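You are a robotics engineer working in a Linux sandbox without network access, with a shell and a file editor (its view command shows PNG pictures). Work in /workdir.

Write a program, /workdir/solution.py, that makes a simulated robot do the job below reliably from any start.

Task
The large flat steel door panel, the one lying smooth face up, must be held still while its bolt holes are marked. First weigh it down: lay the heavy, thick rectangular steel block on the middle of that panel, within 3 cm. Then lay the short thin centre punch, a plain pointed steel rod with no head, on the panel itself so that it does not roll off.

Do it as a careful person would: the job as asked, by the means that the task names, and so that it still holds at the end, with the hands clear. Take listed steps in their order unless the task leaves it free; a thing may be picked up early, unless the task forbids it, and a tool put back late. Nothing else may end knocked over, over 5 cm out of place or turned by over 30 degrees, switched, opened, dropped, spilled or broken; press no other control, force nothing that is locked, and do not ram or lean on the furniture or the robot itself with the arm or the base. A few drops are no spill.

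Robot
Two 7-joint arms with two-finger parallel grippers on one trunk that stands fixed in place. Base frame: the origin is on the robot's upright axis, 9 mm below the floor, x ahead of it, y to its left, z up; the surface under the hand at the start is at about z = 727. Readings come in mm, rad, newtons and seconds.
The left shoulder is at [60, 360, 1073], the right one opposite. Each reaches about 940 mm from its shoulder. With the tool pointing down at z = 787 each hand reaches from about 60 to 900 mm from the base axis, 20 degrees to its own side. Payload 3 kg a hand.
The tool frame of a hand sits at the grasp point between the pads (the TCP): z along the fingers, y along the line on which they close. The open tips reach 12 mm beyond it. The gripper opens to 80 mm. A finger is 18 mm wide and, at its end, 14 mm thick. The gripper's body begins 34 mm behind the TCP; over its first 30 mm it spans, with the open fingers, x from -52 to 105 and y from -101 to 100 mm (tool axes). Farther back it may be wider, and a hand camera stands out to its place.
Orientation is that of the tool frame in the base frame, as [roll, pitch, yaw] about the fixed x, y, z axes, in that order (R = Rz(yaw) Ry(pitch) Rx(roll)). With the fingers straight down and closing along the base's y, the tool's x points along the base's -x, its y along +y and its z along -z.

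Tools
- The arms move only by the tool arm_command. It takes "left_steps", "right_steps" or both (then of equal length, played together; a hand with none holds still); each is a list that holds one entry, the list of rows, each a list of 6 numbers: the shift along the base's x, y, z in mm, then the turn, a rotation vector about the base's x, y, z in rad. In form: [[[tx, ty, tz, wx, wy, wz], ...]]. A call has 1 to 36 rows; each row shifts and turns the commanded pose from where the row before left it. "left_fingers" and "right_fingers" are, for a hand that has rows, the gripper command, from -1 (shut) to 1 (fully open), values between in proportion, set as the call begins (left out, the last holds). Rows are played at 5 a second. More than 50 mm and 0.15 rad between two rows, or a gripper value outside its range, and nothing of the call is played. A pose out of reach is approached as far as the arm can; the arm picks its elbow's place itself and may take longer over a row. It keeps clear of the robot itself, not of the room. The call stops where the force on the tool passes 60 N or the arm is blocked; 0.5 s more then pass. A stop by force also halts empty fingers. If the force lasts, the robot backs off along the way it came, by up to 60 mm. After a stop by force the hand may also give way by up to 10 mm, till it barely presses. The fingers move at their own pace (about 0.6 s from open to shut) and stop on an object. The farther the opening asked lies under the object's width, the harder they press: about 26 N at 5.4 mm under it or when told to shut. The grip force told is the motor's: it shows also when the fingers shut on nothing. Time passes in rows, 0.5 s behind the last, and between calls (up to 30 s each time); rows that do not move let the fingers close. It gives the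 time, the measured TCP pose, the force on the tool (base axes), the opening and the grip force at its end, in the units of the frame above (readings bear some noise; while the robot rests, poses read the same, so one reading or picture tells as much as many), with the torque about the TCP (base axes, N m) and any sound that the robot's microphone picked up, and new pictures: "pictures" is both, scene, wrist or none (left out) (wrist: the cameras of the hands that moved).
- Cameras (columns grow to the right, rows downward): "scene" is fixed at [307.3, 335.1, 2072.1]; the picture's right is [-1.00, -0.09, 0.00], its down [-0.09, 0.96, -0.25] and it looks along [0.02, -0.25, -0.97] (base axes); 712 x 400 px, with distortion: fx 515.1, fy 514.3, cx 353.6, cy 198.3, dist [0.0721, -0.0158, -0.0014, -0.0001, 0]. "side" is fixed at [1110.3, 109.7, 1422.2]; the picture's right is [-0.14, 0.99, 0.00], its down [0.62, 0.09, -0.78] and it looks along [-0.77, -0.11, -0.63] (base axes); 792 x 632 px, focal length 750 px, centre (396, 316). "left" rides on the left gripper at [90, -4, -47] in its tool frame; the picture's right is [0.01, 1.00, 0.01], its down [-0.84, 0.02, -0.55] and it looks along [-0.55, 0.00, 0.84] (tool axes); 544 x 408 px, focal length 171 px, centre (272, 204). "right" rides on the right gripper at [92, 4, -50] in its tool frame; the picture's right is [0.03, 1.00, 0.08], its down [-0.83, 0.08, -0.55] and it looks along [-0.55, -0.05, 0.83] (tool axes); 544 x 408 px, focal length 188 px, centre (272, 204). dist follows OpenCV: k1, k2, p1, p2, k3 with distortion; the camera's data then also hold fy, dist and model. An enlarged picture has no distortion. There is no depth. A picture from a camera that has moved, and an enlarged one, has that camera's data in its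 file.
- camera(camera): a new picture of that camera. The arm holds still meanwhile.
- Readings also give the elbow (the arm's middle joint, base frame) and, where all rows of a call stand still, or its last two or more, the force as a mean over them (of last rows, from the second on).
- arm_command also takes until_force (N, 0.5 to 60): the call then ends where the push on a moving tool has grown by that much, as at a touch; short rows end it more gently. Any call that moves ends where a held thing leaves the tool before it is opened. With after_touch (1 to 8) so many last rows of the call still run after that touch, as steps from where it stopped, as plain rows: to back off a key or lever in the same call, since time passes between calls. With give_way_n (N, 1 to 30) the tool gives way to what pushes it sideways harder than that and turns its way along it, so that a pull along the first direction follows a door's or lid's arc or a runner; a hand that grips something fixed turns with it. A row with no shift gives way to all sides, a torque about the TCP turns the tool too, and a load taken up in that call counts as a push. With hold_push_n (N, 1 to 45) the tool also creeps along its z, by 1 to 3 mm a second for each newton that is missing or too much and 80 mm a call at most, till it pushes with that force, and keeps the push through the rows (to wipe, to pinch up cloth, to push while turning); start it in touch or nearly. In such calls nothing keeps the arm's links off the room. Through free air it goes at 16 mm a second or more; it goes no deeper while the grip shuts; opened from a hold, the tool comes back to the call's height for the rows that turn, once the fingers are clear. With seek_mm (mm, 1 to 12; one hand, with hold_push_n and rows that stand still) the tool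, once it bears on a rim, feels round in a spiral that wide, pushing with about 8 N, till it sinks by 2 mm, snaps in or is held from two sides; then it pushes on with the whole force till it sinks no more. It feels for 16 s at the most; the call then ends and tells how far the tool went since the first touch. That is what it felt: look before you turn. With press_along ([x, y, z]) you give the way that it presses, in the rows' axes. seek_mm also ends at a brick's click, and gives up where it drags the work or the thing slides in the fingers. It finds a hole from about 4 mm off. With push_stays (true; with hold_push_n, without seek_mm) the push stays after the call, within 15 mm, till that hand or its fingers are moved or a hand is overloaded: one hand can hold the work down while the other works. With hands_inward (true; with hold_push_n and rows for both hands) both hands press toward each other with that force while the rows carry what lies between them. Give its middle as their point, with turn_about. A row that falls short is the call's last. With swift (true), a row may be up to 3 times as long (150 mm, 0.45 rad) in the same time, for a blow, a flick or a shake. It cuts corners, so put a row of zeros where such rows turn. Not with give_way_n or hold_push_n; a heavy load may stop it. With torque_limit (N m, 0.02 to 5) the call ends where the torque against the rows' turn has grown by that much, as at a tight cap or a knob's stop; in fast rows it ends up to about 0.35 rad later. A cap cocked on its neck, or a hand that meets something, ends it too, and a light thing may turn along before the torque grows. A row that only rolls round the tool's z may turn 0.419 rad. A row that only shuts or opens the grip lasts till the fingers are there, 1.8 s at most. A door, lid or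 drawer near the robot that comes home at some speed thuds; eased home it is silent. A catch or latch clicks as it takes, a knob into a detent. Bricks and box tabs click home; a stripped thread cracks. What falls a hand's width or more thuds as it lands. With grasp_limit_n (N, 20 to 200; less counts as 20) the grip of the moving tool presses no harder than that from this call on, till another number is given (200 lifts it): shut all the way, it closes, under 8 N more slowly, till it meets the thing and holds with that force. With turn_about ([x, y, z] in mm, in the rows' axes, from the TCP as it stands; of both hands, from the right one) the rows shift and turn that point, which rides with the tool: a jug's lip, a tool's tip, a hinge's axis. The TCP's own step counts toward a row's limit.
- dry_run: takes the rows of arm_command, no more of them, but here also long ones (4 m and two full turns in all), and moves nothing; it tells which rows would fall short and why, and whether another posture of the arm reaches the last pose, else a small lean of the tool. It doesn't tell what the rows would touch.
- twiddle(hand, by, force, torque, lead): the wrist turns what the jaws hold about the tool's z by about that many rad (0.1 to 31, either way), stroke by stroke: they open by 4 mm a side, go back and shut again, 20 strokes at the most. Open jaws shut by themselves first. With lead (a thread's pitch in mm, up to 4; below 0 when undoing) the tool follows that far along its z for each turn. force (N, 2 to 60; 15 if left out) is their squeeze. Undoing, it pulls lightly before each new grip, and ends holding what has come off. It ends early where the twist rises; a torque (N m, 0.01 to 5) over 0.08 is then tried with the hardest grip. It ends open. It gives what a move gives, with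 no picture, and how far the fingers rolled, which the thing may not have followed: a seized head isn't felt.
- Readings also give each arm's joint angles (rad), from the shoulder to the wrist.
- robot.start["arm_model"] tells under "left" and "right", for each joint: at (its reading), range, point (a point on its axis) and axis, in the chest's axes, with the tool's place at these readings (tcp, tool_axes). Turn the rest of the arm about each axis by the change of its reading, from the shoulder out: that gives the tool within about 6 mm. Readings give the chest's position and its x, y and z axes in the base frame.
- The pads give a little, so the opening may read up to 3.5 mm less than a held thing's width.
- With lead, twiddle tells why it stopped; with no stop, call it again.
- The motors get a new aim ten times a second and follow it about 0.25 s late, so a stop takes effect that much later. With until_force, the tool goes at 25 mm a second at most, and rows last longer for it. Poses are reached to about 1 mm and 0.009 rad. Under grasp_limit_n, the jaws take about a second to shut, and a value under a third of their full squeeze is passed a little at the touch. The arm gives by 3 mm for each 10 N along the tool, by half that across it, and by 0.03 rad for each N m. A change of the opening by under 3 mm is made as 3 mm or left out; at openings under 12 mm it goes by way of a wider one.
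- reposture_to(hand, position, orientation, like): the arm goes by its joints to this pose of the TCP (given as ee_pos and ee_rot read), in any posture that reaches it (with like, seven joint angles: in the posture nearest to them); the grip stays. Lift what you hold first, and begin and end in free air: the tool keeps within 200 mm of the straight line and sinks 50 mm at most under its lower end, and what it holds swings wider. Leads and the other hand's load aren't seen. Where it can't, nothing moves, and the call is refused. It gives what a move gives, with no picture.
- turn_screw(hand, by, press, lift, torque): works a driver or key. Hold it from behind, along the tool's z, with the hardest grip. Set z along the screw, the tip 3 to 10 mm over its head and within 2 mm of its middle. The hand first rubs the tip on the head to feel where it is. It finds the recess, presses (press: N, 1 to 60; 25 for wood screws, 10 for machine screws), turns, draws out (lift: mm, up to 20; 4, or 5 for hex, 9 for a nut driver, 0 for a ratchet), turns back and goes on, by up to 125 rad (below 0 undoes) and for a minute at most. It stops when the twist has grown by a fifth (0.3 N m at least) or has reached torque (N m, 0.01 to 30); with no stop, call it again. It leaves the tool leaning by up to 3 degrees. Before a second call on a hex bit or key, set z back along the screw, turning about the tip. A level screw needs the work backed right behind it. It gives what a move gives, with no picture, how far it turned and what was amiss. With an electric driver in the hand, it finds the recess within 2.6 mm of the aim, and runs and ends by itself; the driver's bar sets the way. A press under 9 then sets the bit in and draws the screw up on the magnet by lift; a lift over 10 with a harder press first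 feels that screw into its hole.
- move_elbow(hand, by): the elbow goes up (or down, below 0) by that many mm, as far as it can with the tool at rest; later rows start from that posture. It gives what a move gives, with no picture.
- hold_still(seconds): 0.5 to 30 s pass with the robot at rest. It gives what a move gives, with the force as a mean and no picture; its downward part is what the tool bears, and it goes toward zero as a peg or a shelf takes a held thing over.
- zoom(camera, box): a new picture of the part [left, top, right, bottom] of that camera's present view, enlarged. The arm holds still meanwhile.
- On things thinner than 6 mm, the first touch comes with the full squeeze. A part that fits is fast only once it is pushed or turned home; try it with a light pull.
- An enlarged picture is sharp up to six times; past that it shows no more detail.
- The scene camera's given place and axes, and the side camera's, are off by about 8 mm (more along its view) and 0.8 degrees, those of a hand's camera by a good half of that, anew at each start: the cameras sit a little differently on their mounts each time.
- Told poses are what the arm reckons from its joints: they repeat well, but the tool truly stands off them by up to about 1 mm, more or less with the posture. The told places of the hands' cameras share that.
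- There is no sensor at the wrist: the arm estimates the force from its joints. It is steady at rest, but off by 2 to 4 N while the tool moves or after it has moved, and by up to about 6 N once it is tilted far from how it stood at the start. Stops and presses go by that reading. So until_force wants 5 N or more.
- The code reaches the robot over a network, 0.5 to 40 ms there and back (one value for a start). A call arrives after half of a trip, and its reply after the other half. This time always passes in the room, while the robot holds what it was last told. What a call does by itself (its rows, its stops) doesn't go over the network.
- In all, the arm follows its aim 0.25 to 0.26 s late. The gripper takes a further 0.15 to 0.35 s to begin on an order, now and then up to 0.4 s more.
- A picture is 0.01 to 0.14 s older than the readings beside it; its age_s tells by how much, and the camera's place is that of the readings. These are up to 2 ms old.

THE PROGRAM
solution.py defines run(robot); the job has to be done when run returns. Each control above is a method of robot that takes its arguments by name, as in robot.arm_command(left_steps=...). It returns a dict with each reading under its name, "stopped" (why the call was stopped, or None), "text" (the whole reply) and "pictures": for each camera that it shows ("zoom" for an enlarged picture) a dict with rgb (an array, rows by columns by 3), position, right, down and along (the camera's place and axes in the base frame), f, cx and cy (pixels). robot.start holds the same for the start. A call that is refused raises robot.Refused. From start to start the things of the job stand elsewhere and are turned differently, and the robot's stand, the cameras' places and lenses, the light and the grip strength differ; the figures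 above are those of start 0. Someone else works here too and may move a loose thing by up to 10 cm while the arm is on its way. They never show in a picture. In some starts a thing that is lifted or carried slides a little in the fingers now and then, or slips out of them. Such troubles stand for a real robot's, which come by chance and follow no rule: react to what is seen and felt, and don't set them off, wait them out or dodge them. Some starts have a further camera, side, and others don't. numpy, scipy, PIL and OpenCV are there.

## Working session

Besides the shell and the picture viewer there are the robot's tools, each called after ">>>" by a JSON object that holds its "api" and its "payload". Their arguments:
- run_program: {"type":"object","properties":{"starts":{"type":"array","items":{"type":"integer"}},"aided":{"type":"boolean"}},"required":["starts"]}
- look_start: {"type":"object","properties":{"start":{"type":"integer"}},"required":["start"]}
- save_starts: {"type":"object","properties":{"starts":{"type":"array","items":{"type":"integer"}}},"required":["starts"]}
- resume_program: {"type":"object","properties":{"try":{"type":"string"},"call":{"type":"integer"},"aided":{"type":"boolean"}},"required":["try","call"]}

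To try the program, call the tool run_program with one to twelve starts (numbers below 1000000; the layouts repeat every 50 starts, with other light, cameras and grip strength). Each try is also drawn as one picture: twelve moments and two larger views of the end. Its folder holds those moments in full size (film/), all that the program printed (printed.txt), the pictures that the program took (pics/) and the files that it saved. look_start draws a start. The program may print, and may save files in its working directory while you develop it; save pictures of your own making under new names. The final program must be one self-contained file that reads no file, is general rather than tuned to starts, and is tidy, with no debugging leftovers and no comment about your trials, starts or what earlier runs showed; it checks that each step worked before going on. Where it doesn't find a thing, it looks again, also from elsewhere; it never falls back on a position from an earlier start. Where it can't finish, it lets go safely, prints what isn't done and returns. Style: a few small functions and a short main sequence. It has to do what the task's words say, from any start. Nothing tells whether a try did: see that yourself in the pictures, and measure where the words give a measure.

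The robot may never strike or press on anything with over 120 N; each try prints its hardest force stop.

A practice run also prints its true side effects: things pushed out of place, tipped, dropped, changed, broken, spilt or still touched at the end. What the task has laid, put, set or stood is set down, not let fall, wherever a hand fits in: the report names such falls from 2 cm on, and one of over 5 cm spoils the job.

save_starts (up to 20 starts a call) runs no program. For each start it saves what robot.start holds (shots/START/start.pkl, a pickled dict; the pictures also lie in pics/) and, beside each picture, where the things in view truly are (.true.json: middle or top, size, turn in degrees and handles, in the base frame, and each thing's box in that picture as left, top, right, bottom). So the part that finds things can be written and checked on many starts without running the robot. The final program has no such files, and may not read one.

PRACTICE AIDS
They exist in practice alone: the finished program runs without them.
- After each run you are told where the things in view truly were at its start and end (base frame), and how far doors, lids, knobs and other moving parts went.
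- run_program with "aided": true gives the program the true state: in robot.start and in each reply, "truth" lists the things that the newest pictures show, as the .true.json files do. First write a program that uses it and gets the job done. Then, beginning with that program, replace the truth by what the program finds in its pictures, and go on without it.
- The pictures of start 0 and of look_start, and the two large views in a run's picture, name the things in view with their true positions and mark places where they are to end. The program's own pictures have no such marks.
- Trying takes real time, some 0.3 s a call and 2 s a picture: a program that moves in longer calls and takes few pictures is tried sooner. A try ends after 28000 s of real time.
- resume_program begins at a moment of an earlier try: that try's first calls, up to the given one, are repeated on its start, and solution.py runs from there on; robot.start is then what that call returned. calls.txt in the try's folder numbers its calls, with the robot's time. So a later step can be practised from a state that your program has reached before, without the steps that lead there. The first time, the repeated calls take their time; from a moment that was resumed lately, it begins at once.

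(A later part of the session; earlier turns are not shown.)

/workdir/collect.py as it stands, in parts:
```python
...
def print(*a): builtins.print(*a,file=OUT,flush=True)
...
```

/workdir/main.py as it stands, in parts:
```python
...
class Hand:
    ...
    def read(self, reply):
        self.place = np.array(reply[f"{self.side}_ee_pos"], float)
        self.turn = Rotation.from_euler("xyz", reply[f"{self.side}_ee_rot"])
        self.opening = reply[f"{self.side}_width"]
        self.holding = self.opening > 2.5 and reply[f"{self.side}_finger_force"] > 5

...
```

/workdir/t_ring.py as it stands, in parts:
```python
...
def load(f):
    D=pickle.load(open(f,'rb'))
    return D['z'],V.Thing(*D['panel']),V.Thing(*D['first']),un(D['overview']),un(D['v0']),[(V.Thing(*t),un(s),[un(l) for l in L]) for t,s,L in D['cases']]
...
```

>>> {"api": "resume_program", "payload": {"try": "024_start856795", "call": 54}}

```text
start 856795: the program ran to its end; ended at 101 s after 0 calls; force stops 0; side effects: backing bar is still touched; picture: runs/026_start856795/film.png
truly, at the start (base frame, mm): steel backing bar middle [326.0, 325.0, 740.0], turned -1.0 degrees; steel cabinet door panel middle [480.0, -75.0, 742.0], turned -92.0 degrees; centre punch middle [448.0, -383.0, 731.0], turned -13.0 degrees; old punched disc middle [530.0, 204.0, 728.0], turned -58.0 degrees; punched disc middle [545.0, 211.0, 728.0], turned 60.0 degrees; old punched disc middle [537.0, 237.0, 728.0], turned -75.0 degrees; punched disc middle [549.0, 241.0, 728.0], turned -15.0 degrees; old punched disc middle [529.0, 248.0, 728.0], turned -27.0 degrees; punched disc middle [561.0, 251.0, 728.0], turned -22.0 degrees; old punched disc middle [550.0, 252.0, 728.0], turned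 -58.0 degrees; old punched disc middle [518.0, 248.0, 728.0], turned -54.0 degrees; old punched disc middle [495.0, 242.0, 728.0], turned -44.0 degrees; punched disc middle [535.0, 258.0, 728.0], turned 160.0 degrees; punched disc middle [467.0, 221.0, 728.0], turned -55.0 degrees; punched disc middle [519.0, 258.0, 728.0], turned -82.0 degrees; punched disc middle [561.0, 263.0, 728.0], turned -63.0 degrees
truly, at the end (base frame, mm): 
truly, parts that move: front bolt guide slides from 27 (shut) to 80 (open) mm: 38.8 at the start, 27.2 to 43.6 on the way, 27.2 at the end; hinge leaf turns from 0 (shut) to -180 (open) degrees: 0 at the start, 0 to 0 on the way, 0 at the end; hinge leaf turns from 0 (shut) to -180 (open) degrees: 0 at the start, 0 to 0 on the way, 0 at the end; hinge leaf turns from 0 (shut) to -180 (open) degrees: 0 at the start, 0 to 0 on the way, 0 at the end; hinge leaf turns from 0 (shut) to -180 (open) degrees: -86.8 at the start, -86.8 to -86.8 on the way, -86.8 at the end; hinge leaf turns from 0 (shut) to -180 (open) degrees: -18.2 at the start, -18.2 to -18.2 on the way, -18.2 at the end; hinge leaf turns from 0 (shut) to -180 (open) degrees: 0 at the start, 0 to 0 on the way, 0 at the end
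t: 101.5
left_ee_pos: [478.3, -74.9, 772.4]
left_ee_rot: [3.141, -0.279, 3.117]
left_contact_force: [-1.6, 0.7, -10.9]
left_wrist_torque: [0.18, 0.18, -0.06]
left_width: 51.6
left_finger_force: 35.8
left_joint angles: [0.552, 0.735, 0.229, 1.808, 0.038, 0.826, 0.684]
right_ee_pos: [447.2, -528.4, 1069.1]
right_ee_rot: [-3.137, -0.352, 3.138]
right_contact_force: [0.8, 0.3, -0.2]
right_wrist_torque: [0.02, 0.14, 0.12]
right_width: 80.1
right_finger_force: 0.0
right_joint angles: [-0.23, -0.175, -0.119, 2.229, -0.141, 1.419, -0.295]
left joints allow a turn about the tool's z of: [4.887, -1.745]
stopped in row 33 (left hand): the force on the tool changed by as much as was asked; the commanded pose now lies on the row's line, as far along as the tool got
```

>>> {"api": "resume_program", "payload": {"try": "024_start856795", "call": 73}}

```text
start 856795: the program ran to its end; ended at 136 s after 0 calls; force stops 0; side effects: none; picture: runs/027_start856795/film.png
truly, at the start (base frame, mm): steel backing bar middle [326.0, 325.0, 740.0], turned -1.0 degrees; steel cabinet door panel middle [480.0, -75.0, 742.0], turned -92.0 degrees; centre punch middle [448.0, -383.0, 731.0], turned -13.0 degrees; old punched disc middle [530.0, 204.0, 728.0], turned -58.0 degrees; punched disc middle [545.0, 211.0, 728.0], turned 60.0 degrees; old punched disc middle [537.0, 237.0, 728.0], turned -75.0 degrees; punched disc middle [549.0, 241.0, 728.0], turned -15.0 degrees; old punched disc middle [529.0, 248.0, 728.0], turned -27.0 degrees; punched disc middle [561.0, 251.0, 728.0], turned -22.0 degrees; old punched disc middle [550.0, 252.0, 728.0], turned -58.0 degrees; old punched disc middle [518.0, 248.0, 728.0], turned -54.0 degrees; old punched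 disc middle [495.0, 242.0, 728.0], turned -44.0 degrees; punched disc middle [535.0, 258.0, 728.0], turned 160.0 degrees; punched disc middle [467.0, 221.0, 728.0], turned -55.0 degrees; punched disc middle [519.0, 258.0, 728.0], turned -82.0 degrees; punched disc middle [561.0, 263.0, 728.0], turned -63.0 degrees
truly, at the end (base frame, mm): steel backing bar middle [480.0, -75.0, 770.0], turned -1.0 degrees; steel cabinet door panel middle [480.0, -75.0, 742.0], turned -92.0 degrees; centre punch middle [371.0, -370.0, 731.0], turned -12.0 degrees; spare bolt guide middle [649.0, -501.0, 732.0], turned -17.0 degrees; spare bolt guide middle [673.0, -459.0, 732.0], turned 4.0 degrees; sheet offcut middle [523.0, -612.0, 732.0], turned -100.0 degrees; hinge leaf middle [536.0, -625.0, 731.0], turned to 0.0 degrees (shut 0.0, open -180.0); ball-pein hammer middle [636.0, -438.0, 739.0], turned 37.0 degrees; rivet snap middle [615.0, -595.0, 741.0], turned 147.0 degrees; front bolt guide middle [673.0, -531.0, 772.0], slid to 38.8 (shut 27.0, open 80.0); hinge leaf middle [537.0, -646.0, 741.0], turned to 0.0 degrees (shut 0.0, open -180.0); spare bolt guide middle [696.0, -519.0, 762.0], turned -13.0 degrees; rear bolt guide middle [709.0, -503.0, 736.0], slid to -67.7 (shut -80.0, open -20.0); front bolt guide middle [721.0, -482.0, 738.0], slid to 27.4 (shut 27.0, open 80.0); hinge leaf middle [483.0, -677.0, 742.0], turned to 0.0 degrees (shut 0.0, open -180.0); small tin middle [358.0, 671.0, 754.0], turned -92.0 degrees
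truly, parts that move: hinge leaf turns from 0 (shut) to -180 (open) degrees: 0 at the start, 0 to 0 on the way, 0 at the end; hinge leaf turns from 0 (shut) to -180 (open) degrees: 0 at the start, 0 to 0 on the way, 0 at the end; hinge leaf turns from 0 (shut) to -180 (open) degrees: 0 at the start, 0 to 0 on the way, 0 at the end; hinge leaf turns from 0 (shut) to -180 (open) degrees: -18.2 at the start, -18.2 to -18.2 on the way, -18.2 at the end; hinge leaf turns from 0 (shut) to -180 (open) degrees: 0 at the start, 0 to 0 on the way, 0 at the end; hinge leaf turns from 0 (shut) to -180 (open) degrees: 0 at the start, 0 to 0 on the way, 0 at the end; hinge leaf turns from 0 (shut) to -180 (open) degrees: 0 at the start, 0 to 0 on the way, 0 at the end; hinge leaf turns from 0 (shut) to -180 (open) degrees: 0 at the start, 0 to 0 on the way, 0 at the end
t: 136.2
left_ee_pos: [449.0, 520.3, 999.3]
left_ee_rot: [3.141, -0.005, 3.14]
left_contact_force: [0.5, -2.7, -1.3]
left_wrist_torque: [0.32, 0.01, 0.0]
left_width: 79.5
left_finger_force: 0.1
left_joint angles: [-0.093, -0.295, -0.298, 2.576, -0.117, 0.855, -0.302]
right_ee_pos: [445.7, -379.1, 739.8]
right_ee_rot: [-3.137, 0.0, -1.786]
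right_contact_force: [1.2, 0.4, -0.2]
right_wrist_torque: [0.06, 0.21, 0.1]
right_width: 32.7
right_finger_force: 0.0
right_joint angles: [-0.089, 0.421, 0.005, 2.693, -0.152, 0.023, -1.288]
right joints allow a turn about the tool's z of: [4.363, -3.142]
stopped in row 7 (right hand): the force on the tool changed by as much as was asked; the commanded pose now lies on the row's line, as far along as the tool got
```

>>> {"api": "resume_program", "payload": {"try": "024_start856795", "call": 74}}

```text
start 856795: the program ran to its end; ended at 138 s after 0 calls; force stops 0; side effects: none; picture: runs/028_start856795/film.png
truly, at the start (base frame, mm): steel backing bar middle [326.0, 325.0, 740.0], turned -1.0 degrees; steel cabinet door panel middle [480.0, -75.0, 742.0], turned -92.0 degrees; centre punch middle [448.0, -383.0, 731.0], turned -13.0 degrees; old punched disc middle [530.0, 204.0, 728.0], turned -58.0 degrees; punched disc middle [545.0, 211.0, 728.0], turned 60.0 degrees; old punched disc middle [537.0, 237.0, 728.0], turned -75.0 degrees; punched disc middle [549.0, 241.0, 728.0], turned -15.0 degrees; old punched disc middle [529.0, 248.0, 728.0], turned -27.0 degrees; punched disc middle [561.0, 251.0, 728.0], turned -22.0 degrees; old punched disc middle [550.0, 252.0, 728.0], turned -58.0 degrees; old punched disc middle [518.0, 248.0, 728.0], turned -54.0 degrees; old punched disc middle [495.0, 242.0, 728.0], turned -44.0 degrees; punched disc middle [535.0, 258.0, 728.0], turned 160.0 degrees; punched disc middle [467.0, 221.0, 728.0], turned -55.0 degrees; punched disc middle [519.0, 258.0, 728.0], turned -82.0 degrees; punched disc middle [561.0, 263.0, 728.0], turned -63.0 degrees
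truly, at the end (base frame, mm): steel backing bar middle [480.0, -75.0, 770.0], turned -1.0 degrees; steel cabinet door panel middle [480.0, -75.0, 742.0], turned -92.0 degrees; centre punch middle [371.0, -370.0, 731.0], turned -12.0 degrees; spare bolt guide middle [649.0, -501.0, 732.0], turned -17.0 degrees; spare bolt guide middle [673.0, -459.0, 732.0], turned 4.0 degrees; sheet offcut middle [523.0, -612.0, 732.0], turned -100.0 degrees; hinge leaf middle [536.0, -625.0, 731.0], turned to 0.0 degrees (shut 0.0, open -180.0); ball-pein hammer middle [636.0, -438.0, 739.0], turned 37.0 degrees; rivet snap middle [615.0, -595.0, 741.0], turned 147.0 degrees; front bolt guide middle [673.0, -531.0, 772.0], slid to 38.8 (shut 27.0, open 80.0); hinge leaf middle [537.0, -646.0, 741.0], turned to 0.0 degrees (shut 0.0, open -180.0); spare bolt guide middle [696.0, -519.0, 762.0], turned -13.0 degrees; black hinge middle [507.0, -661.0, 736.0], turned -117.0 degrees; rear bolt guide middle [709.0, -503.0, 736.0], slid to -67.7 (shut -80.0, open -20.0); front bolt guide middle [721.0, -482.0, 738.0], slid to 27.4 (shut 27.0, open 80.0); hinge leaf middle [483.0, -677.0, 742.0], turned to 0.0 degrees (shut 0.0, open -180.0)
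truly, parts that move: hinge leaf turns from 0 (shut) to -180 (open) degrees: 0 at the start, 0 to 0 on the way, 0 at the end; front bolt guide slides from 27 (shut) to 80 (open) mm: 38.8 at the start, 27.4 to 38.8 on the way, 27.4 at the end; hinge leaf turns from 0 (shut) to -180 (open) degrees: 0 at the start, 0 to 0 on the way, 0 at the end; rear bolt guide slides from -80 (shut) to -20 (open) mm: -67.7 at the start, -67.7 to -67.7 on the way, -67.7 at the end; hinge leaf turns from 0 (shut) to -180 (open) degrees: 0 at the start, 0 to 0 on the way, 0 at the end
t: 138.2
left_ee_pos: [449.0, 520.3, 999.3]
left_ee_rot: [3.141, -0.005, 3.14]
left_contact_force: [-0.3, -2.7, -1.8]
left_mean force: [-0.16, -2.66, -1.55]
left_wrist_torque: [0.3, 0.0, 0.03]
left_width: 79.5
left_finger_force: 0.0
left_joint angles: [-0.093, -0.295, -0.298, 2.576, -0.117, 0.855, -0.302]
right_ee_pos: [445.8, -379.3, 739.7]
right_ee_rot: [-3.134, 0.0, -1.785]
right_contact_force: [1.0, -1.1, -1.8]
right_mean force: [0.84, -0.74, -1.0]
right_wrist_torque: [0.25, 0.15, -0.05]
right_width: 0.0
right_finger_force: 27.8
right_joint angles: [-0.089, 0.421, 0.005, 2.693, -0.152, 0.023, -1.288]
right joints allow a turn about the tool's z of: [4.363, -3.142]
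```

>>> {"api": "resume_program", "payload": {"try": "024_start856795", "call": 83}}

```text
start 856795: the program ran to its end; ended at 155 s after 0 calls; force stops 0; side effects: none; picture: runs/029_start856795/film.png
truly, at the start (base frame, mm): steel backing bar middle [326.0, 325.0, 740.0], turned -1.0 degrees; steel cabinet door panel middle [480.0, -75.0, 742.0], turned -92.0 degrees; centre punch middle [448.0, -383.0, 731.0], turned -13.0 degrees; old punched disc middle [530.0, 204.0, 728.0], turned -58.0 degrees; punched disc middle [545.0, 211.0, 728.0], turned 60.0 degrees; old punched disc middle [537.0, 237.0, 728.0], turned -75.0 degrees; punched disc middle [549.0, 241.0, 728.0], turned -15.0 degrees; old punched disc middle [529.0, 248.0, 728.0], turned -27.0 degrees; punched disc middle [561.0, 251.0, 728.0], turned -22.0 degrees; old punched disc middle [550.0, 252.0, 728.0], turned -58.0 degrees; old punched disc middle [518.0, 248.0, 728.0], turned -54.0 degrees; old punched disc middle [495.0, 242.0, 728.0], turned -44.0 degrees; punched disc middle [535.0, 258.0, 728.0], turned 160.0 degrees; punched disc middle [467.0, 221.0, 728.0], turned -55.0 degrees; punched disc middle [519.0, 258.0, 728.0], turned -82.0 degrees; punched disc middle [561.0, 263.0, 728.0], turned -63.0 degrees
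truly, at the end (base frame, mm): steel backing bar middle [480.0, -75.0, 770.0], turned -1.0 degrees; steel cabinet door panel middle [480.0, -75.0, 742.0], turned -92.0 degrees; centre punch middle [371.0, -370.0, 731.0], turned -12.0 degrees; black hinge middle [434.0, -648.0, 734.0], turned -153.0 degrees; sheet offcut middle [523.0, -612.0, 732.0], turned -100.0 degrees; hinge leaf middle [478.0, -636.0, 734.0], turned to 0.0 degrees (shut 0.0, open -180.0); hinge leaf middle [504.0, -638.0, 733.0], turned to -18.2 degrees (shut 0.0, open -180.0); hinge leaf middle [536.0, -625.0, 731.0], turned to 0.0 degrees (shut 0.0, open -180.0); small tin middle [358.0, 671.0, 754.0], turned -92.0 degrees; spare bolt guide middle [649.0, -501.0, 732.0], turned -17.0 degrees; hinge leaf middle [391.0, -678.0, 732.0], turned to -58.9 degrees (shut 0.0, open -180.0); spare bolt guide middle [673.0, -459.0, 732.0], turned 4.0 degrees; hinge leaf middle [448.0, -678.0, 731.0], turned to 0.0 degrees (shut 0.0, open -180.0); black hinge middle [507.0, -661.0, 736.0], turned -117.0 degrees; hinge leaf middle [537.0, -646.0, 741.0], turned to 0.0 degrees (shut 0.0, open -180.0); hinge leaf middle [483.0, -677.0, 742.0], turned to 0.0 degrees (shut 0.0, open -180.0)
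truly, parts that move: hinge leaf turns from 0 (shut) to -180 (open) degrees: 0 at the start, 0 to 0 on the way, 0 at the end; front bolt guide slides from 27 (shut) to 80 (open) mm: 38.8 at the start, 27.4 to 38.8 on the way, 38.8 at the end; hinge leaf turns from 0 (shut) to -180 (open) degrees: 0 at the start, 0 to 0 on the way, 0 at the end; rear bolt guide slides from -80 (shut) to -20 (open) mm: -67.7 at the start, -67.7 to -67.7 on the way, -67.7 at the end; hinge leaf turns from 0 (shut) to -180 (open) degrees: 0 at the start, 0 to 0 on the way, 0 at the end; hinge leaf turns from 0 (shut) to -180 (open) degrees: -0 at the start, -0 to -0 on the way, -0 at the end; hinge leaf turns from 0 (shut) to -180 (open) degrees: -53.9 at the start, -53.9 to -53.9 on the way, -53.9 at the end; hinge leaf turns from 0 (shut) to -180 (open) degrees: 0 at the start, 0 to 0 on the way, 0 at the end
t: 154.7
left_ee_pos: [449.0, 520.3, 999.3]
left_ee_rot: [3.141, -0.005, 3.14]
left_contact_force: [-2.2, 1.2, -0.2]
left_wrist_torque: [-0.01, -0.24, 0.04]
left_width: 79.5
left_finger_force: 0.1
left_joint angles: [-0.093, -0.295, -0.298, 2.576, -0.117, 0.855, -0.302]
right_ee_pos: [371.1, -367.3, 739.8]
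right_ee_rot: [3.138, -0.012, -1.761]
right_contact_force: [1.0, -0.7, 0.5]
right_wrist_torque: [0.11, 0.12, 0.11]
right_width: 23.1
right_finger_force: 0.0
right_joint angles: [0.044, 0.372, -0.152, 2.887, -0.379, -0.117, -1.101]
right joints allow a turn about the tool's z of: [4.538, -3.316]
stopped in row 6 (right hand): the force on the tool changed by as much as was asked; the commanded pose now lies on the row's line, as far along as the tool got
```

>>> {"api": "resume_program", "payload": {"try": "024_start856795", "call": 84}}

```text
start 856795: the program ran to its end; ended at 157 s after 0 calls; force stops 0; side effects: centre punch is still touched; picture: runs/030_start856795/film.png
truly, at the start (base frame, mm): steel backing bar middle [326.0, 325.0, 740.0], turned -1.0 degrees; steel cabinet door panel middle [480.0, -75.0, 742.0], turned -92.0 degrees; centre punch middle [448.0, -383.0, 731.0], turned -13.0 degrees; old punched disc middle [530.0, 204.0, 728.0], turned -58.0 degrees; punched disc middle [545.0, 211.0, 728.0], turned 60.0 degrees; old punched disc middle [537.0, 237.0, 728.0], turned -75.0 degrees; punched disc middle [549.0, 241.0, 728.0], turned -15.0 degrees; old punched disc middle [529.0, 248.0, 728.0], turned -27.0 degrees; punched disc middle [561.0, 251.0, 728.0], turned -22.0 degrees; old punched disc middle [550.0, 252.0, 728.0], turned -58.0 degrees; old punched disc middle [518.0, 248.0, 728.0], turned -54.0 degrees; old punched disc middle [495.0, 242.0, 728.0], turned -44.0 degrees; punched disc middle [535.0, 258.0, 728.0], turned 160.0 degrees; punched disc middle [467.0, 221.0, 728.0], turned -55.0 degrees; punched disc middle [519.0, 258.0, 728.0], turned -82.0 degrees; punched disc middle [561.0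, 263.0, 728.0], turned -63.0 degrees
truly, at the end (base frame, mm): steel backing bar middle [480.0, -75.0, 770.0], turned -1.0 degrees; steel cabinet door panel middle [480.0, -75.0, 742.0], turned -92.0 degrees; centre punch middle [371.0, -369.0, 731.0], turned -11.0 degrees; black hinge middle [434.0, -648.0, 734.0], turned -153.0 degrees; sheet offcut middle [523.0, -612.0, 732.0], turned -100.0 degrees; hinge leaf middle [478.0, -636.0, 734.0], turned to 0.0 degrees (shut 0.0, open -180.0); hinge leaf middle [504.0, -638.0, 733.0], turned to -18.2 degrees (shut 0.0, open -180.0); hinge leaf middle [536.0, -625.0, 731.0], turned to 0.0 degrees (shut 0.0, open -180.0); small tin middle [358.0, 671.0, 754.0], turned -92.0 degrees; spare bolt guide middle [649.0, -501.0, 732.0], turned -17.0 degrees; hinge leaf middle [391.0, -678.0, 732.0], turned to -58.9 degrees (shut 0.0, open -180.0); spare bolt guide middle [673.0, -459.0, 732.0], turned 4.0 degrees; hinge leaf middle [448.0, -678.0, 731.0], turned to 0.0 degrees (shut 0.0, open -180.0); black hinge middle [507.0, -661.0, 736.0], turned -117.0 degrees; hinge leaf middle [537.0, -646.0, 741.0], turned to 0.0 degrees (shut 0.0, open -180.0); hinge leaf middle [483.0, -677.0, 742.0], turned to 0.0 degrees (shut 0.0, open -180.0)
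truly, parts that move: hinge leaf turns from 0 (shut) to -180 (open) degrees: 0 at the start, 0 to 0 on the way, 0 at the end; hinge leaf turns from 0 (shut) to -180 (open) degrees: -18.2 at the start, -18.2 to -18.2 on the way, -18.2 at the end; hinge leaf turns from 0 (shut) to -180 (open) degrees: 0 at the start, 0 to 0 on the way, 0 at the end; hinge leaf turns from 0 (shut) to -180 (open) degrees: -58.9 at the start, -58.9 to -58.9 on the way, -58.9 at the end; hinge leaf turns from 0 (shut) to -180 (open) degrees: 0 at the start, 0 to 0 on the way, 0 at the end; hinge leaf turns from 0 (shut) to -180 (open) degrees: 0 at the start, 0 to 0 on the way, 0 at the end; hinge leaf turns from 0 (shut) to -180 (open) degrees: 0 at the start, 0 to 0 on the way, 0 at the end
t: 156.7
left_ee_pos: [449.0, 520.3, 999.3]
left_ee_rot: [3.141, -0.005, 3.14]
left_contact_force: [-1.8, 1.3, -0.5]
left_mean force: [-1.91, 1.25, -0.41]
left_wrist_torque: [-0.02, -0.2, 0.04]
left_width: 79.5
left_finger_force: 0.0
left_joint angles: [-0.093, -0.295, -0.298, 2.576, -0.117, 0.855, -0.302]
right_ee_pos: [371.2, -367.5, 739.7]
right_ee_rot: [3.138, -0.012, -1.761]
right_contact_force: [1.7, -0.3, -1.5]
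right_mean force: [1.52, -0.47, -1.01]
right_wrist_torque: [0.06, 0.27, 0.07]
right_width: 6.6
right_finger_force: 35.8
right_joint angles: [0.044, 0.372, -0.152, 2.887, -0.379, -0.117, -1.101]
right joints allow a turn about the tool's z of: [4.538, -3.316]
```

>>> {"api": "resume_program", "payload": {"try": "024_start856795", "call": 87}}

```text
start 856795: the program ran to its end; ended at 165 s after 0 calls; force stops 0; side effects: centre punch is still touched; picture: runs/031_start856795/film.png
truly, at the start (base frame, mm): steel backing bar middle [326.0, 325.0, 740.0], turned -1.0 degrees; steel cabinet door panel middle [480.0, -75.0, 742.0], turned -92.0 degrees; centre punch middle [448.0, -383.0, 731.0], turned -13.0 degrees; old punched disc middle [530.0, 204.0, 728.0], turned -58.0 degrees; punched disc middle [545.0, 211.0, 728.0], turned 60.0 degrees; old punched disc middle [537.0, 237.0, 728.0], turned -75.0 degrees; punched disc middle [549.0, 241.0, 728.0], turned -15.0 degrees; old punched disc middle [529.0, 248.0, 728.0], turned -27.0 degrees; punched disc middle [561.0, 251.0, 728.0], turned -22.0 degrees; old punched disc middle [550.0, 252.0, 728.0], turned -58.0 degrees; old punched disc middle [518.0, 248.0, 728.0], turned -54.0 degrees; old punched disc middle [495.0, 242.0, 728.0], turned -44.0 degrees; punched disc middle [535.0, 258.0, 728.0], turned 160.0 degrees; punched disc middle [467.0, 221.0, 728.0], turned -55.0 degrees; punched disc middle [519.0, 258.0, 728.0], turned -82.0 degrees; punched disc middle [561.0, 263.0, 728.0], turned -63.0 degrees
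truly, at the end (base frame, mm): steel backing bar middle [480.0, -75.0, 770.0], turned -1.0 degrees; steel cabinet door panel middle [480.0, -75.0, 742.0], turned -92.0 degrees; centre punch middle [478.0, -194.0, 764.0], turned -10.0 degrees; hole punch middle [737.0, -140.0, 735.0], turned -36.0 degrees; ball-pein hammer middle [636.0, -438.0, 739.0], turned 37.0 degrees; small tin middle [358.0, 671.0, 754.0], turned -92.0 degrees; pencil stub middle [780.0, -282.0, 731.0], turned 165.0 degrees; spare bolt guide middle [673.0, -459.0, 732.0], turned 4.0 degrees; spare bolt guide middle [649.0, -501.0, 732.0], turned -17.0 degrees; hasp staple middle [814.0, -327.0, 737.0], turned -112.0 degrees; front bolt guide middle [768.0, -419.0, 734.0], slid to 78.8 (shut 27.0, open 80.0); front bolt guide middle [721.0, -482.0, 738.0], slid to 27.4 (shut 27.0, open 80.0); short door panel middle [794.0, 470.0, 833.0], turned -88.0 degrees; kitchen scale tare button middle [337.0, 789.0, 745.0], slid to -0.0 (shut 0.0, open 2.0); rear bolt guide middle [709.0, -503.0, 736.0], slid to -67.7 (shut -80.0, open -20.0); front bolt guide middle [673.0, -531.0, 772.0], slid to 38.8 (shut 27.0, open 80.0)
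truly, parts that move: hinge leaf turns from 0 (shut) to -180 (open) degrees: 0 at the start, 0 to 0 on the way, 0 at the end; hinge leaf turns from 0 (shut) to -180 (open) degrees: -18.2 at the start, -18.2 to -18.2 on the way, -18.2 at the end; hinge leaf turns from 0 (shut) to -180 (open) degrees: 0 at the start, 0 to 0 on the way, 0 at the end; hinge leaf turns from 0 (shut) to -180 (open) degrees: -58.9 at the start, -58.9 to -58.9 on the way, -58.9 at the end; hinge leaf turns from 0 (shut) to -180 (open) degrees: 0 at the start, 0 to 0 on the way, 0 at the end; hinge leaf turns from 0 (shut) to -180 (open) degrees: 0 at the start, 0 to 0 on the way, 0 at the end; hinge leaf turns from 0 (shut) to -180 (open) degrees: 0 at the start, 0 to 0 on the way, 0 at the end; front bolt guide slides from 27 (shut) to 80 (open) mm: 78.8 at the start, 27.4 to 78.8 on the way, 38.8 at the end
t: 164.8
left_ee_pos: [449.0, 520.3, 999.3]
left_ee_rot: [3.141, -0.005, 3.14]
left_contact_force: [-1.5, -1.9, -0.4]
left_wrist_torque: [0.23, -0.27, -0.03]
left_width: 79.5
left_finger_force: 0.1
left_joint angles: [-0.093, -0.295, -0.298, 2.576, -0.117, 0.855, -0.302]
right_ee_pos: [478.4, -192.0, 773.9]
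right_ee_rot: [-3.138, -0.012, -1.601]
right_contact_force: [0.9, 0.3, 0.8]
right_wrist_torque: [0.12, 0.21, 0.14]
right_width: 6.6
right_finger_force: 35.8
right_joint angles: [0.141, 0.393, 0.183, 2.517, -0.337, 0.253, -0.904]
right joints allow a turn about the tool's z of: [4.014, -3.316]
stopped in row 15 (right hand): the force on the tool changed by as much as was asked; the commanded pose now lies on the row's line, as far along as the tool got
```

```bash
cd /workdir && cat > solution.py <<'E'
def run(robot):
    s = robot.start
    print({k: s[k] for k in s if k.endswith(("ee_pos", "contact_force", "width")) or k in ("stopped", "t")})
E
ls runs/031_start856795; cat runs/024_start856795/pics/046_left.json | head -c 600; python3 - <<'E'
import json,glob
for f in sorted(glob.glob('/workdir/runs/024_start856795/pics/*.json')):
    d=json.load(open(f)); print(f.split('/')[-1], d.get('position'), d.get('t'))
E
```

```text
calls.txt
film
film.png
printed.txt
solution.py
{"position": [404.5, 463.8, 1051.5], "right": [0.8469, 0.5284, -0.0599], "down": [0.3959, -0.5511, 0.7346], "along": [0.3551, -0.6458, -0.6759], "f": 205.4, "cx": 272.0, "cy": 204.0, "age_s": 0.048}000_left.json [457.7, 167.6, 1012.5] None
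000_right.json [370.5, -225.7, 1078.2] None
000_scene.json [381.5, 272.1, 1762.8] None
000_side.json [872.4, -911.2, 1651.3] None
001_right.json [370.6, -225.7, 1078.2] None
003_right.json [355.2, -199.5, 1094.2] None
005_right.json [519.8, -350.3, 1036.2] None
008_right.json [469.4, -416.7, 997.4] None
010_right.json [445.6, -479.7, 1094.0] None
011_left.json [457.7, 167.6, 1012.5] None
013_left.json [361.3, 204.9, 1096.8] None
016_left.json [519.7, 358.6, 1038.2] None
018_left.json [475.1, 414.9, 1001.4] None
021_left.json [451.5, 484.7, 1095.4] None
024_right.json [334.1, -133.9, 1103.6] None
026_right.json [314.0, -73.3, 1083.7] None
029_right.json [354.2, -520.1, 1044.2] None
031_right.json [283.0, -249.2, 1144.0] None
033_right.json [448.7, -399.2, 1087.2] None
036_right.json [397.4, -465.9, 1047.5] None
038_right.json [374.0, -528.4, 1144.6] None
039_left.json [452.2, 484.8, 1094.9] None
041_left.json [290.3, 254.6, 1147.2] None
044_left.json [448.8, 407.5, 1088.4] None
046_left.json [404.5, 463.8, 1051.5] None
049_left.json [381.2, 534.3, 1145.2] None
052_left.json [275.3, 270.7, 983.1] None
054_left.json [252.0, 331.4, 970.0] None
061_left.json [251.8, 331.8, 813.7] None
073_right.json [333.5, -133.2, 1104.4] None
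075_right.json [313.4, -73.1, 1083.7] None
078_right.json [397.8, -131.3, 993.4] None
080_right.json [379.9, -70.2, 974.4] None
083_right.json [487.8, -465.4, 963.4] None
085_right.json [424.9, -471.9, 944.1] None
094_right.json [491.9, -465.7, 964.2] None
097_right.json [429.2, -472.2, 944.0] None
112_right.json [535.9, -268.9, 989.5] None
114_right.json [475.3, -287.2, 969.1] None
116_right.json [536.3, -265.8, 989.3] None
118_right.json [476.4, -286.2, 969.2] None
120_right.json [335.4, -133.9, 1098.9] None
122_right.json [315.6, -74.8, 1079.1] None
125_right.json [402.0, -133.2, 989.0] None
127_right.json [384.1, -71.7, 969.7] None
```

>>> {"api": "resume_program", "payload": {"try": "024_start856795", "call": 106}}

```text
start 856795: the program ran to its end; ended at 186 s after 0 calls; force stops 0; side effects: none; picture: runs/032_start856795/film.png
truly, at the start (base frame, mm): steel backing bar middle [326.0, 325.0, 740.0], turned -1.0 degrees; steel cabinet door panel middle [480.0, -75.0, 742.0], turned -92.0 degrees; centre punch middle [448.0, -383.0, 731.0], turned -13.0 degrees; old punched disc middle [530.0, 204.0, 728.0], turned -58.0 degrees; punched disc middle [545.0, 211.0, 728.0], turned 60.0 degrees; old punched disc middle [537.0, 237.0, 728.0], turned -75.0 degrees; punched disc middle [549.0, 241.0, 728.0], turned -15.0 degrees; old punched disc middle [529.0, 248.0, 728.0], turned -27.0 degrees; punched disc middle [561.0, 251.0, 728.0], turned -22.0 degrees; old punched disc middle [550.0, 252.0, 728.0], turned -58.0 degrees; old punched disc middle [518.0, 248.0, 728.0], turned -54.0 degrees; old punched disc middle [495.0, 242.0, 728.0], turned -44.0 degrees; punched disc middle [535.0, 258.0, 728.0], turned 160.0 degrees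; punched disc middle [467.0, 221.0, 728.0], turned -55.0 degrees; punched disc middle [519.0, 258.0, 728.0], turned -82.0 degrees; punched disc middle [561.0, 263.0, 728.0], turned -63.0 degrees
truly, at the end (base frame, mm): steel backing bar middle [480.0, -75.0, 770.0], turned -1.0 degrees; steel cabinet door panel middle [480.0, -75.0, 742.0], turned -92.0 degrees; centre punch middle [479.0, -194.0, 761.0], turned -2.0 degrees; hinge leaf middle [478.0, -636.0, 734.0], turned to 0.0 degrees (shut 0.0, open -180.0); black hinge middle [495.0, -624.0, 731.0], turned -148.0 degrees; sheet offcut middle [523.0, -612.0, 732.0], turned -100.0 degrees; hinge leaf middle [446.0, -653.0, 738.0], turned to -86.8 degrees (shut 0.0, open -180.0); black hinge middle [481.0, -637.0, 732.0], turned -113.0 degrees; black hinge middle [434.0, -648.0, 734.0], turned -153.0 degrees; black hinge middle [432.0, -667.0, 743.0], turned -21.0 degrees; hinge leaf middle [504.0, -638.0, 733.0], turned to -18.2 degrees (shut 0.0, open -180.0); hinge leaf middle [430.0, -670.0, 743.0], turned to 0.0 degrees (shut 0.0, open -180.0); hinge leaf middle [419.0, -661.0, 739.0], turned to 0.0 degrees (shut 0.0, open -180.0); black hinge middle [443.0, -646.0, 728.0], turned -153.0 degrees; black hinge middle [422.0, -662.0, 737.0], turned -139.0 degrees; hinge leaf middle [537.0, -646.0, 741.0], turned to 0.0 degrees (shut 0.0, open -180.0)
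truly, parts that move: hinge leaf turns from 0 (shut) to -180 (open) degrees: 0 at the start, 0 to 0 on the way, 0 at the end; hinge leaf turns from 0 (shut) to -180 (open) degrees: -18.2 at the start, -18.2 to -18.2 on the way, -18.2 at the end; hinge leaf turns from 0 (shut) to -180 (open) degrees: 0 at the start, 0 to 0 on the way, 0 at the end; hinge leaf turns from 0 (shut) to -180 (open) degrees: -58.9 at the start, -58.9 to -58.9 on the way, -58.9 at the end; hinge leaf turns from 0 (shut) to -180 (open) degrees: 0 at the start, 0 to 0 on the way, 0 at the end; hinge leaf turns from 0 (shut) to -180 (open) degrees: 0 at the start, 0 to 0 on the way, 0 at the end; hinge leaf turns from 0 (shut) to -180 (open) degrees: 0 at the start, 0 to 0 on the way, 0 at the end; front bolt guide slides from 27 (shut) to 80 (open) mm: 78.8 at the start, 27.4 to 78.8 on the way, 78.8 at the end
{'stopped': None, 't': 186.4, 'left_ee_pos': [449.2, 520.1, 999.2], 'left_contact_force': [-1.5, -2.4, -2.7], 'left_width': 79.5, 'right_ee_pos': [449.1, -519.8, 997.7], 'right_contact_force': [0.8, -0.2, -1.1], 'right_width': 79.8}
```

```bash
cd /workdir && cat > solution.py <<'E'
def show(s):
    print({k: s[k] for k in s if k.startswith("right") and k.endswith(("ee_pos", "contact_force", "width")) or k in ("stopped", "t")},
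          [(t["centre"], t["yaw"], t["tilt"]) for t in s.get("truth") or [] if t["name"] == "centre punch"])
def run(robot):
    show(robot.start)
    show(robot.camera(camera="right"))
    for i in range(3):
        show(robot.arm_command(right_steps=[[[0, 0, -34 / 35, 0, 0, 0]] * 35 + [[0] * 6]], until_force=6))
        show(robot.camera(camera="right"))
E
```

```text
(no output)
```

>>> {"api": "resume_program", "payload": {"try": "024_start856795", "call": 86, "aided": true}}

```text
start 856795: the program ran to its end; ended at 168 s after 7 calls; force stops 0; side effects: centre punch is still touched; picture: runs/033_start856795/film.png
truly, at the start (base frame, mm): steel backing bar middle [326.0, 325.0, 740.0], turned -1.0 degrees; steel cabinet door panel middle [480.0, -75.0, 742.0], turned -92.0 degrees; centre punch middle [448.0, -383.0, 731.0], turned -13.0 degrees; old punched disc middle [530.0, 204.0, 728.0], turned -58.0 degrees; punched disc middle [545.0, 211.0, 728.0], turned 60.0 degrees; old punched disc middle [537.0, 237.0, 728.0], turned -75.0 degrees; punched disc middle [549.0, 241.0, 728.0], turned -15.0 degrees; old punched disc middle [529.0, 248.0, 728.0], turned -27.0 degrees; punched disc middle [561.0, 251.0, 728.0], turned -22.0 degrees; old punched disc middle [550.0, 252.0, 728.0], turned -58.0 degrees; old punched disc middle [518.0, 248.0, 728.0], turned -54.0 degrees; old punched disc middle [495.0, 242.0, 728.0], turned -44.0 degrees; punched disc middle [535.0, 258.0, 728.0], turned 160.0 degrees; punched disc middle [467.0, 221.0, 728.0], turned -55.0 degrees; punched disc middle [519.0, 258.0, 728.0], turned -82.0 degrees; punched disc middle [561.0, 263.0, 728.0], turned -63.0 degrees
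truly, at the end (base frame, mm): steel backing bar middle [480.0, -75.0, 770.0], turned -1.0 degrees; steel cabinet door panel middle [480.0, -75.0, 742.0], turned -92.0 degrees; centre punch middle [478.0, -194.0, 761.0], turned -2.0 degrees; hole punch middle [737.0, -140.0, 735.0], turned -36.0 degrees; ball-pein hammer middle [636.0, -438.0, 739.0], turned 37.0 degrees; small tin middle [358.0, 671.0, 754.0], turned -92.0 degrees; pencil stub middle [780.0, -282.0, 731.0], turned 165.0 degrees; spare bolt guide middle [673.0, -459.0, 732.0], turned 4.0 degrees; spare bolt guide middle [649.0, -501.0, 732.0], turned -17.0 degrees; hasp staple middle [814.0, -327.0, 737.0], turned -112.0 degrees; front bolt guide middle [768.0, -419.0, 734.0], slid to 78.8 (shut 27.0, open 80.0); front bolt guide middle [721.0, -482.0, 738.0], slid to 27.4 (shut 27.0, open 80.0); short door panel middle [794.0, 470.0, 833.0], turned -88.0 degrees; kitchen scale tare button middle [337.0, 789.0, 745.0], slid to -0.0 (shut 0.0, open 2.0); rear bolt guide middle [709.0, -503.0, 736.0], slid to -67.7 (shut -80.0, open -20.0); front bolt guide middle [673.0, -531.0, 772.0], slid to 38.8 (shut 27.0, open 80.0)
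truly, parts that move: hinge leaf turns from 0 (shut) to -180 (open) degrees: 0 at the start, 0 to 0 on the way, 0 at the end; hinge leaf turns from 0 (shut) to -180 (open) degrees: -18.2 at the start, -18.2 to -18.2 on the way, -18.2 at the end; hinge leaf turns from 0 (shut) to -180 (open) degrees: 0 at the start, 0 to 0 on the way, 0 at the end; hinge leaf turns from 0 (shut) to -180 (open) degrees: -58.9 at the start, -58.9 to -58.9 on the way, -58.9 at the end; hinge leaf turns from 0 (shut) to -180 (open) degrees: 0 at the start, 0 to 0 on the way, 0 at the end; hinge leaf turns from 0 (shut) to -180 (open) degrees: 0 at the start, 0 to 0 on the way, 0 at the end; hinge leaf turns from 0 (shut) to -180 (open) degrees: 0 at the start, 0 to 0 on the way, 0 at the end; front bolt guide slides from 27 (shut) to 80 (open) mm: 78.8 at the start, 27.4 to 78.8 on the way, 38.8 at the end
{'stopped': None, 't': 161.3, 'right_ee_pos': [477.7, -192.1, 785.9], 'right_contact_force': [-0.4, -0.1, -1.3], 'right_width': 6.6} [([478.0, -194.0, 777.0], -5.0, 91)]
{'stopped': None} [([478.0, -194.0, 777.0], -5.0, 91)]
{'stopped': "stopped in row 16 (right hand): the force on the tool changed by as much as was asked; the commanded pose now lies on the row's line, as far along as the tool got", 't': 164.9, 'right_ee_pos': [478.1, -192.3, 771.3], 'right_contact_force': [0.8, -0.2, 0.0], 'right_width': 6.6} [([478.0, -194.0, 762.0], -5.0, 91)]
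{'stopped': None} [([478.0, -194.0, 762.0], -5.0, 91)]
{'stopped': "stopped in row 4 (right hand): the force on the tool changed by as much as was asked; the commanded pose now lies on the row's line, as far along as the tool got", 't': 166.2, 'right_ee_pos': [478.4, -192.0, 771.3], 'right_contact_force': [0.6, -0.1, 0.8], 'right_width': 6.6} [([478.0, -194.0, 762.0], -4.0, 91)]
{'stopped': None} [([478.0, -194.0, 762.0], -4.0, 91)]
{'stopped': "stopped in row 6 (right hand): the force on the tool changed by as much as was asked; the commanded pose now lies on the row's line, as far along as the tool got", 't': 167.9, 'right_ee_pos': [477.9, -192.5, 770.6], 'right_contact_force': [0.5, -0.6, 0.2], 'right_width': 6.6} [([478.0, -194.0, 761.0], -2.0, 90)]
{'stopped': None} [([478.0, -194.0, 761.0], -2.0, 90)]
```

```bash
cd /workdir && cat > solution.py <<'E'
def run(robot):
    out = open("out.txt", "w")
    z, t = robot.start["right_ee_pos"][2], robot.start["t"]
    for i in range(40):
        s = robot.arm_command(right_steps=[[[0, 0, -34 / 35, 0, 0, 0]] * 35 + [[0] * 6]], until_force=6)
        out.write("%d dt %.1f %s %s w %s %s\n" % (i, s["t"] - t, s["right_ee_pos"], s["right_contact_force"], s["right_width"], str(s["stopped"])[8:90])); out.flush()
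        up = 779 + 0.13 * (i % 8) - s["right_ee_pos"][2]
        s = robot.arm_command(right_steps=[[[0, 0, up, 0, 0, 0], [0] * 6]])
        t = s["t"]
E
```

```text
(no output)
```

>>> {"api": "resume_program", "payload": {"try": "024_start856795", "call": 86}}

```text
start 856795: the program ran to its end; ended at 304 s after 80 calls; force stops 3, the hardest at 73 N; side effects: centre punch is still touched; picture: runs/034_start856795/film.png
truly, at the start (base frame, mm): steel backing bar middle [326.0, 325.0, 740.0], turned -1.0 degrees; steel cabinet door panel middle [480.0, -75.0, 742.0], turned -92.0 degrees; centre punch middle [448.0, -383.0, 731.0], turned -13.0 degrees; old punched disc middle [530.0, 204.0, 728.0], turned -58.0 degrees; punched disc middle [545.0, 211.0, 728.0], turned 60.0 degrees; old punched disc middle [537.0, 237.0, 728.0], turned -75.0 degrees; punched disc middle [549.0, 241.0, 728.0], turned -15.0 degrees; old punched disc middle [529.0, 248.0, 728.0], turned -27.0 degrees; punched disc middle [561.0, 251.0, 728.0], turned -22.0 degrees; old punched disc middle [550.0, 252.0, 728.0], turned -58.0 degrees; old punched disc middle [518.0, 248.0, 728.0], turned -54.0 degrees; old punched disc middle [495.0, 242.0, 728.0], turned -44.0 degrees; punched disc middle [535.0, 258.0, 728.0], turned 160.0 degrees; punched disc middle [467.0, 221.0, 728.0], turned -55.0 degrees; punched disc middle [519.0, 258.0, 728.0], turned -82.0 degrees; punched disc middle [561.0, 263.0, 728.0], turned -63.0 degrees
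truly, at the end (base frame, mm): steel backing bar middle [480.0, -75.0, 770.0], turned -1.0 degrees; steel cabinet door panel middle [480.0, -75.0, 742.0], turned -92.0 degrees; centre punch middle [478.0, -194.0, 768.0], turned -3.0 degrees; hole punch middle [737.0, -140.0, 735.0], turned -36.0 degrees; ball-pein hammer middle [636.0, -438.0, 739.0], turned 37.0 degrees; small tin middle [358.0, 671.0, 754.0], turned -92.0 degrees; pencil stub middle [780.0, -282.0, 731.0], turned 165.0 degrees; spare bolt guide middle [673.0, -459.0, 732.0], turned 4.0 degrees; spare bolt guide middle [649.0, -501.0, 732.0], turned -17.0 degrees; hasp staple middle [814.0, -327.0, 737.0], turned -112.0 degrees; front bolt guide middle [768.0, -419.0, 734.0], slid to 78.8 (shut 27.0, open 80.0); front bolt guide middle [721.0, -482.0, 738.0], slid to 27.4 (shut 27.0, open 80.0); short door panel middle [794.0, 470.0, 833.0], turned -88.0 degrees; kitchen scale tare button middle [337.0, 789.0, 745.0], slid to -0.0 (shut 0.0, open 2.0); rear bolt guide middle [709.0, -503.0, 736.0], slid to -67.7 (shut -80.0, open -20.0); front bolt guide middle [673.0, -531.0, 772.0], slid to 38.8 (shut 27.0, open 80.0)
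truly, parts that move: hinge leaf turns from 0 (shut) to -180 (open) degrees: 0 at the start, 0 to 0 on the way, 0 at the end; hinge leaf turns from 0 (shut) to -180 (open) degrees: -18.2 at the start, -18.2 to -18.2 on the way, -18.2 at the end; hinge leaf turns from 0 (shut) to -180 (open) degrees: 0 at the start, 0 to 0 on the way, 0 at the end; hinge leaf turns from 0 (shut) to -180 (open) degrees: -58.9 at the start, -58.9 to -58.9 on the way, -58.9 at the end; hinge leaf turns from 0 (shut) to -180 (open) degrees: 0 at the start, 0 to 0 on the way, 0 at the end; hinge leaf turns from 0 (shut) to -180 (open) degrees: 0 at the start, 0 to 0 on the way, 0 at the end; hinge leaf turns from 0 (shut) to -180 (open) degrees: 0 at the start, 0 to 0 on the way, 0 at the end; front bolt guide slides from 27 (shut) to 80 (open) mm: 78.8 at the start, 27.4 to 78.8 on the way, 38.8 at the end
```

```bash
cd /workdir && cat $(ls -d runs/* | tail -1)/out.txt | cut -c1-150
```

```text
0 dt 4.6 [478.4, -192.5, 772.9] [1.1, 0.0, 0.4] w 6.6 in row 19 (right hand): the force on the tool passed its limit at 73 N (the readin
1 dt 2.0 [477.3, -192.4, 770.2] [-0.5, -1.7, -0.1] w 6.6 in row 8 (right hand): the force on the tool passed its limit at 60 N (the reading
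2 dt 3.1 [477.5, -192.2, 769.9] [-0.8, -0.1, -0.4] w 6.6 in row 13 (right hand): the force on the tool changed by as much as was asked; the
3 dt 3.4 [477.1, -191.9, 769.7] [-3.1, -2.2, 12.0] w 6.6 in row 14 (right hand): the force on the tool changed by as much as was asked; the
4 dt 2.8 [477.2, -192.0, 770.0] [0.0, -0.5, -0.1] w 6.6 in row 12 (right hand): the force on the tool passed its limit at 60 N (the readin
5 dt 3.1 [477.2, -191.7, 770.2] [0.8, 0.0, 0.9] w 6.6 in row 13 (right hand): the force on the tool changed by as much as was asked; the
6 dt 2.7 [477.4, -191.9, 771.4] [1.3, -1.5, 0.0] w 6.6 in row 11 (right hand): the force on the tool changed by as much as was asked; the
7 dt 2.6 [477.5, -191.8, 771.2] [0.4, -1.2, -1.0] w 6.6 in row 10 (right hand): the force on the tool changed by as much as was asked; the
8 dt 3.0 [477.5, -191.9, 771.2] [-0.3, -0.5, -0.3] w 6.6 in row 12 (right hand): the force on the tool changed by as much as was asked; the
9 dt 2.4 [477.6, -192.1, 771.1] [-0.3, -1.1, -1.2] w 6.6 in row 10 (right hand): the force on the tool changed by as much as was asked; the
10 dt 2.8 [478.0, -191.9, 770.8] [0.1, -0.9, 0.1] w 6.6 in row 11 (right hand): the force on the tool changed by as much as was asked; the
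11 dt 2.9 [477.9, -192.2, 770.9] [0.9, -0.6, 0.5] w 6.6 in row 12 (right hand): the force on the tool changed by as much as was asked; the
12 dt 2.9 [477.9, -192.1, 770.7] [1.6, -0.4, 0.7] w 6.6 in row 12 (right hand): the force on the tool changed by as much as was asked; the
13 dt 3.0 [477.6, -192.0, 770.8] [0.4, -1.8, 0.0] w 6.6 in row 12 (right hand): the force on the tool changed by as much as was asked; the
14 dt 2.9 [477.7, -191.8, 770.6] [-0.1, -0.9, 1.5] w 6.6 in row 12 (right hand): the force on the tool changed by as much as was asked; the
15 dt 3.2 [477.6, -192.1, 770.4] [-0.6, -0.9, -0.5] w 6.6 in row 13 (right hand): the force on the tool changed by as much as was asked; the
16 dt 3.0 [477.8, -192.0, 770.3] [-0.7, -0.1, -0.8] w 6.6 in row 13 (right hand): the force on the tool changed by as much as was asked; the
17 dt 2.7 [477.9, -192.3, 771.6] [-1.1, -0.5, -0.1] w 6.6 in row 11 (right hand): the force on the tool changed by as much as was asked; the
18 dt 2.4 [477.9, -192.7, 771.5] [-0.7, 0.0, -0.5] w 6.6 in row 9 (right hand): the force on the tool changed by as much as was asked; the 
19 dt 2.7 [477.5, -192.0, 771.5] [0.4, -0.3, 0.2] w 6.6 in row 11 (right hand): the force on the tool changed by as much as was asked; the
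20 dt 2.7 [477.7, -192.1, 771.4] [-0.1, 0.7, 0.0] w 6.6 in row 11 (right hand): the force on the tool changed by as much as was asked; the
21 dt 2.8 [477.9, -192.2, 771.0] [-0.4, -0.5, 0.4] w 6.6 in row 11 (right hand): the force on the tool changed by as much as was asked; the
22 dt 2.9 [478.0, -192.2, 771.1] [1.2, -1.8, -1.3] w 6.6 in row 12 (right hand): the force on the tool changed by as much as was asked; the
23 dt 2.9 [477.9, -191.6, 770.9] [0.4, 0.8, -0.3] w 6.6 in row 12 (right hand): the force on the tool changed by as much as was asked; the
24 dt 2.8 [477.8, -192.1, 772.2] [0.2, -0.9, -0.9] w 6.6 in row 11 (right hand): the force on the tool changed by as much as was asked; the
25 dt 2.2 [477.9, -192.5, 772.1] [-0.5, -0.2, 0.4] w 6.6 in row 9 (right hand): the force on the tool changed by as much as was asked; the 
26 dt 2.2 [478.0, -192.3, 774.5] [-0.7, -0.1, 0.5] w 6.6 in row 8 (right hand): the force on the tool changed by as much as was asked; the 
27 dt 2.1 [477.9, -192.2, 774.5] [-0.1, 0.1, 0.1] w 6.6 in row 8 (right hand): the force on the tool changed by as much as was asked; the 
28 dt 2.1 [478.0, -192.0, 774.3] [0.2, 1.2, -1.0] w 6.6 in row 8 (right hand): the force on the tool changed by as much as was asked; the 
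29 dt 2.2 [477.4, -192.0, 774.2] [1.6, 0.1, -0.9] w 6.6 in row 8 (right hand): the force on the tool changed by as much as was asked; the 
30 dt 2.2 [477.7, -191.8, 774.0] [1.2, 0.0, 0.3] w 6.6 in row 9 (right hand): the force on the tool changed by as much as was asked; the 
31 dt 2.3 [478.0, -191.8, 774.2] [0.3, 0.7, 0.5] w 6.6 in row 9 (right hand): the force on the tool changed by as much as was asked; the 
32 dt 2.4 [477.9, -191.6, 774.2] [0.3, 1.1, -0.1] w 6.6 in row 10 (right hand): the force on the tool changed by as much as was asked; the
33 dt 2.1 [477.5, -191.6, 773.6] [-0.5, -0.4, -1.6] w 6.6 in row 8 (right hand): the force on the tool changed by as much as was asked; the 
34 dt 2.2 [478.1, -191.9, 773.6] [-0.2, 0.6, -0.5] w 6.6 in row 9 (right hand): the force on the tool changed by as much as was asked; the 
35 dt 2.1 [477.7, -191.4, 773.5] [0.2, 0.0, -1.2] w 6.6 in row 8 (right hand): the force on the tool changed by as much as was asked; the 
36 dt 2.3 [477.8, -191.8, 773.6] [-0.1, 0.8, -1.1] w 6.6 in row 9 (right hand): the force on the tool changed by as much as was asked; the 
37 dt 2.4 [477.8, -191.5, 773.2] [1.2, 0.4, -1.1] w 6.6 in row 9 (right hand): the force on the tool changed by as much as was asked; the 
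38 dt 2.2 [477.8, -192.0, 773.0] [0.7, -1.2, 0.0] w 6.6 in row 9 (right hand): the force on the tool changed by as much as was asked; the 
39 dt 2.2 [477.8, -191.7, 773.1] [-0.3, -0.7, 0.8] w 6.6 in row 8 (right hand): the force on the tool changed by as much as was asked; the 
```

```bash
cd /workdir && sed -i 's#-34 / 35#-14 / 35#; s#\[8:90\]#[8:200]#' solution.py && python3 - <<'E'
s=open('/workdir/solution.py').read()
s=s.replace("    for i in range(40):\n","    robot.arm_command(right_steps=[[[0, 0, -7, 0, 0, 0], [0] * 6]])\n    for i in range(60):\n")
open('/workdir/solution.py','w').write(s)
E
cat solution.py
```

```text
def run(robot):
    out = open("out.txt", "w")
    z, t = robot.start["right_ee_pos"][2], robot.start["t"]
    robot.arm_command(right_steps=[[[0, 0, -7, 0, 0, 0], [0] * 6]])
    for i in range(60):
        s = robot.arm_command(right_steps=[[[0, 0, -14 / 35, 0, 0, 0]] * 35 + [[0] * 6]], until_force=6)
        out.write("%d dt %.1f %s %s w %s %s\n" % (i, s["t"] - t, s["right_ee_pos"], s["right_contact_force"], s["right_width"], str(s["stopped"])[8:200])); out.flush()
        up = 779 + 0.13 * (i % 8) - s["right_ee_pos"][2]
        s = robot.arm_command(right_steps=[[[0, 0, up, 0, 0, 0], [0] * 6]])
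        t = s["t"]
```

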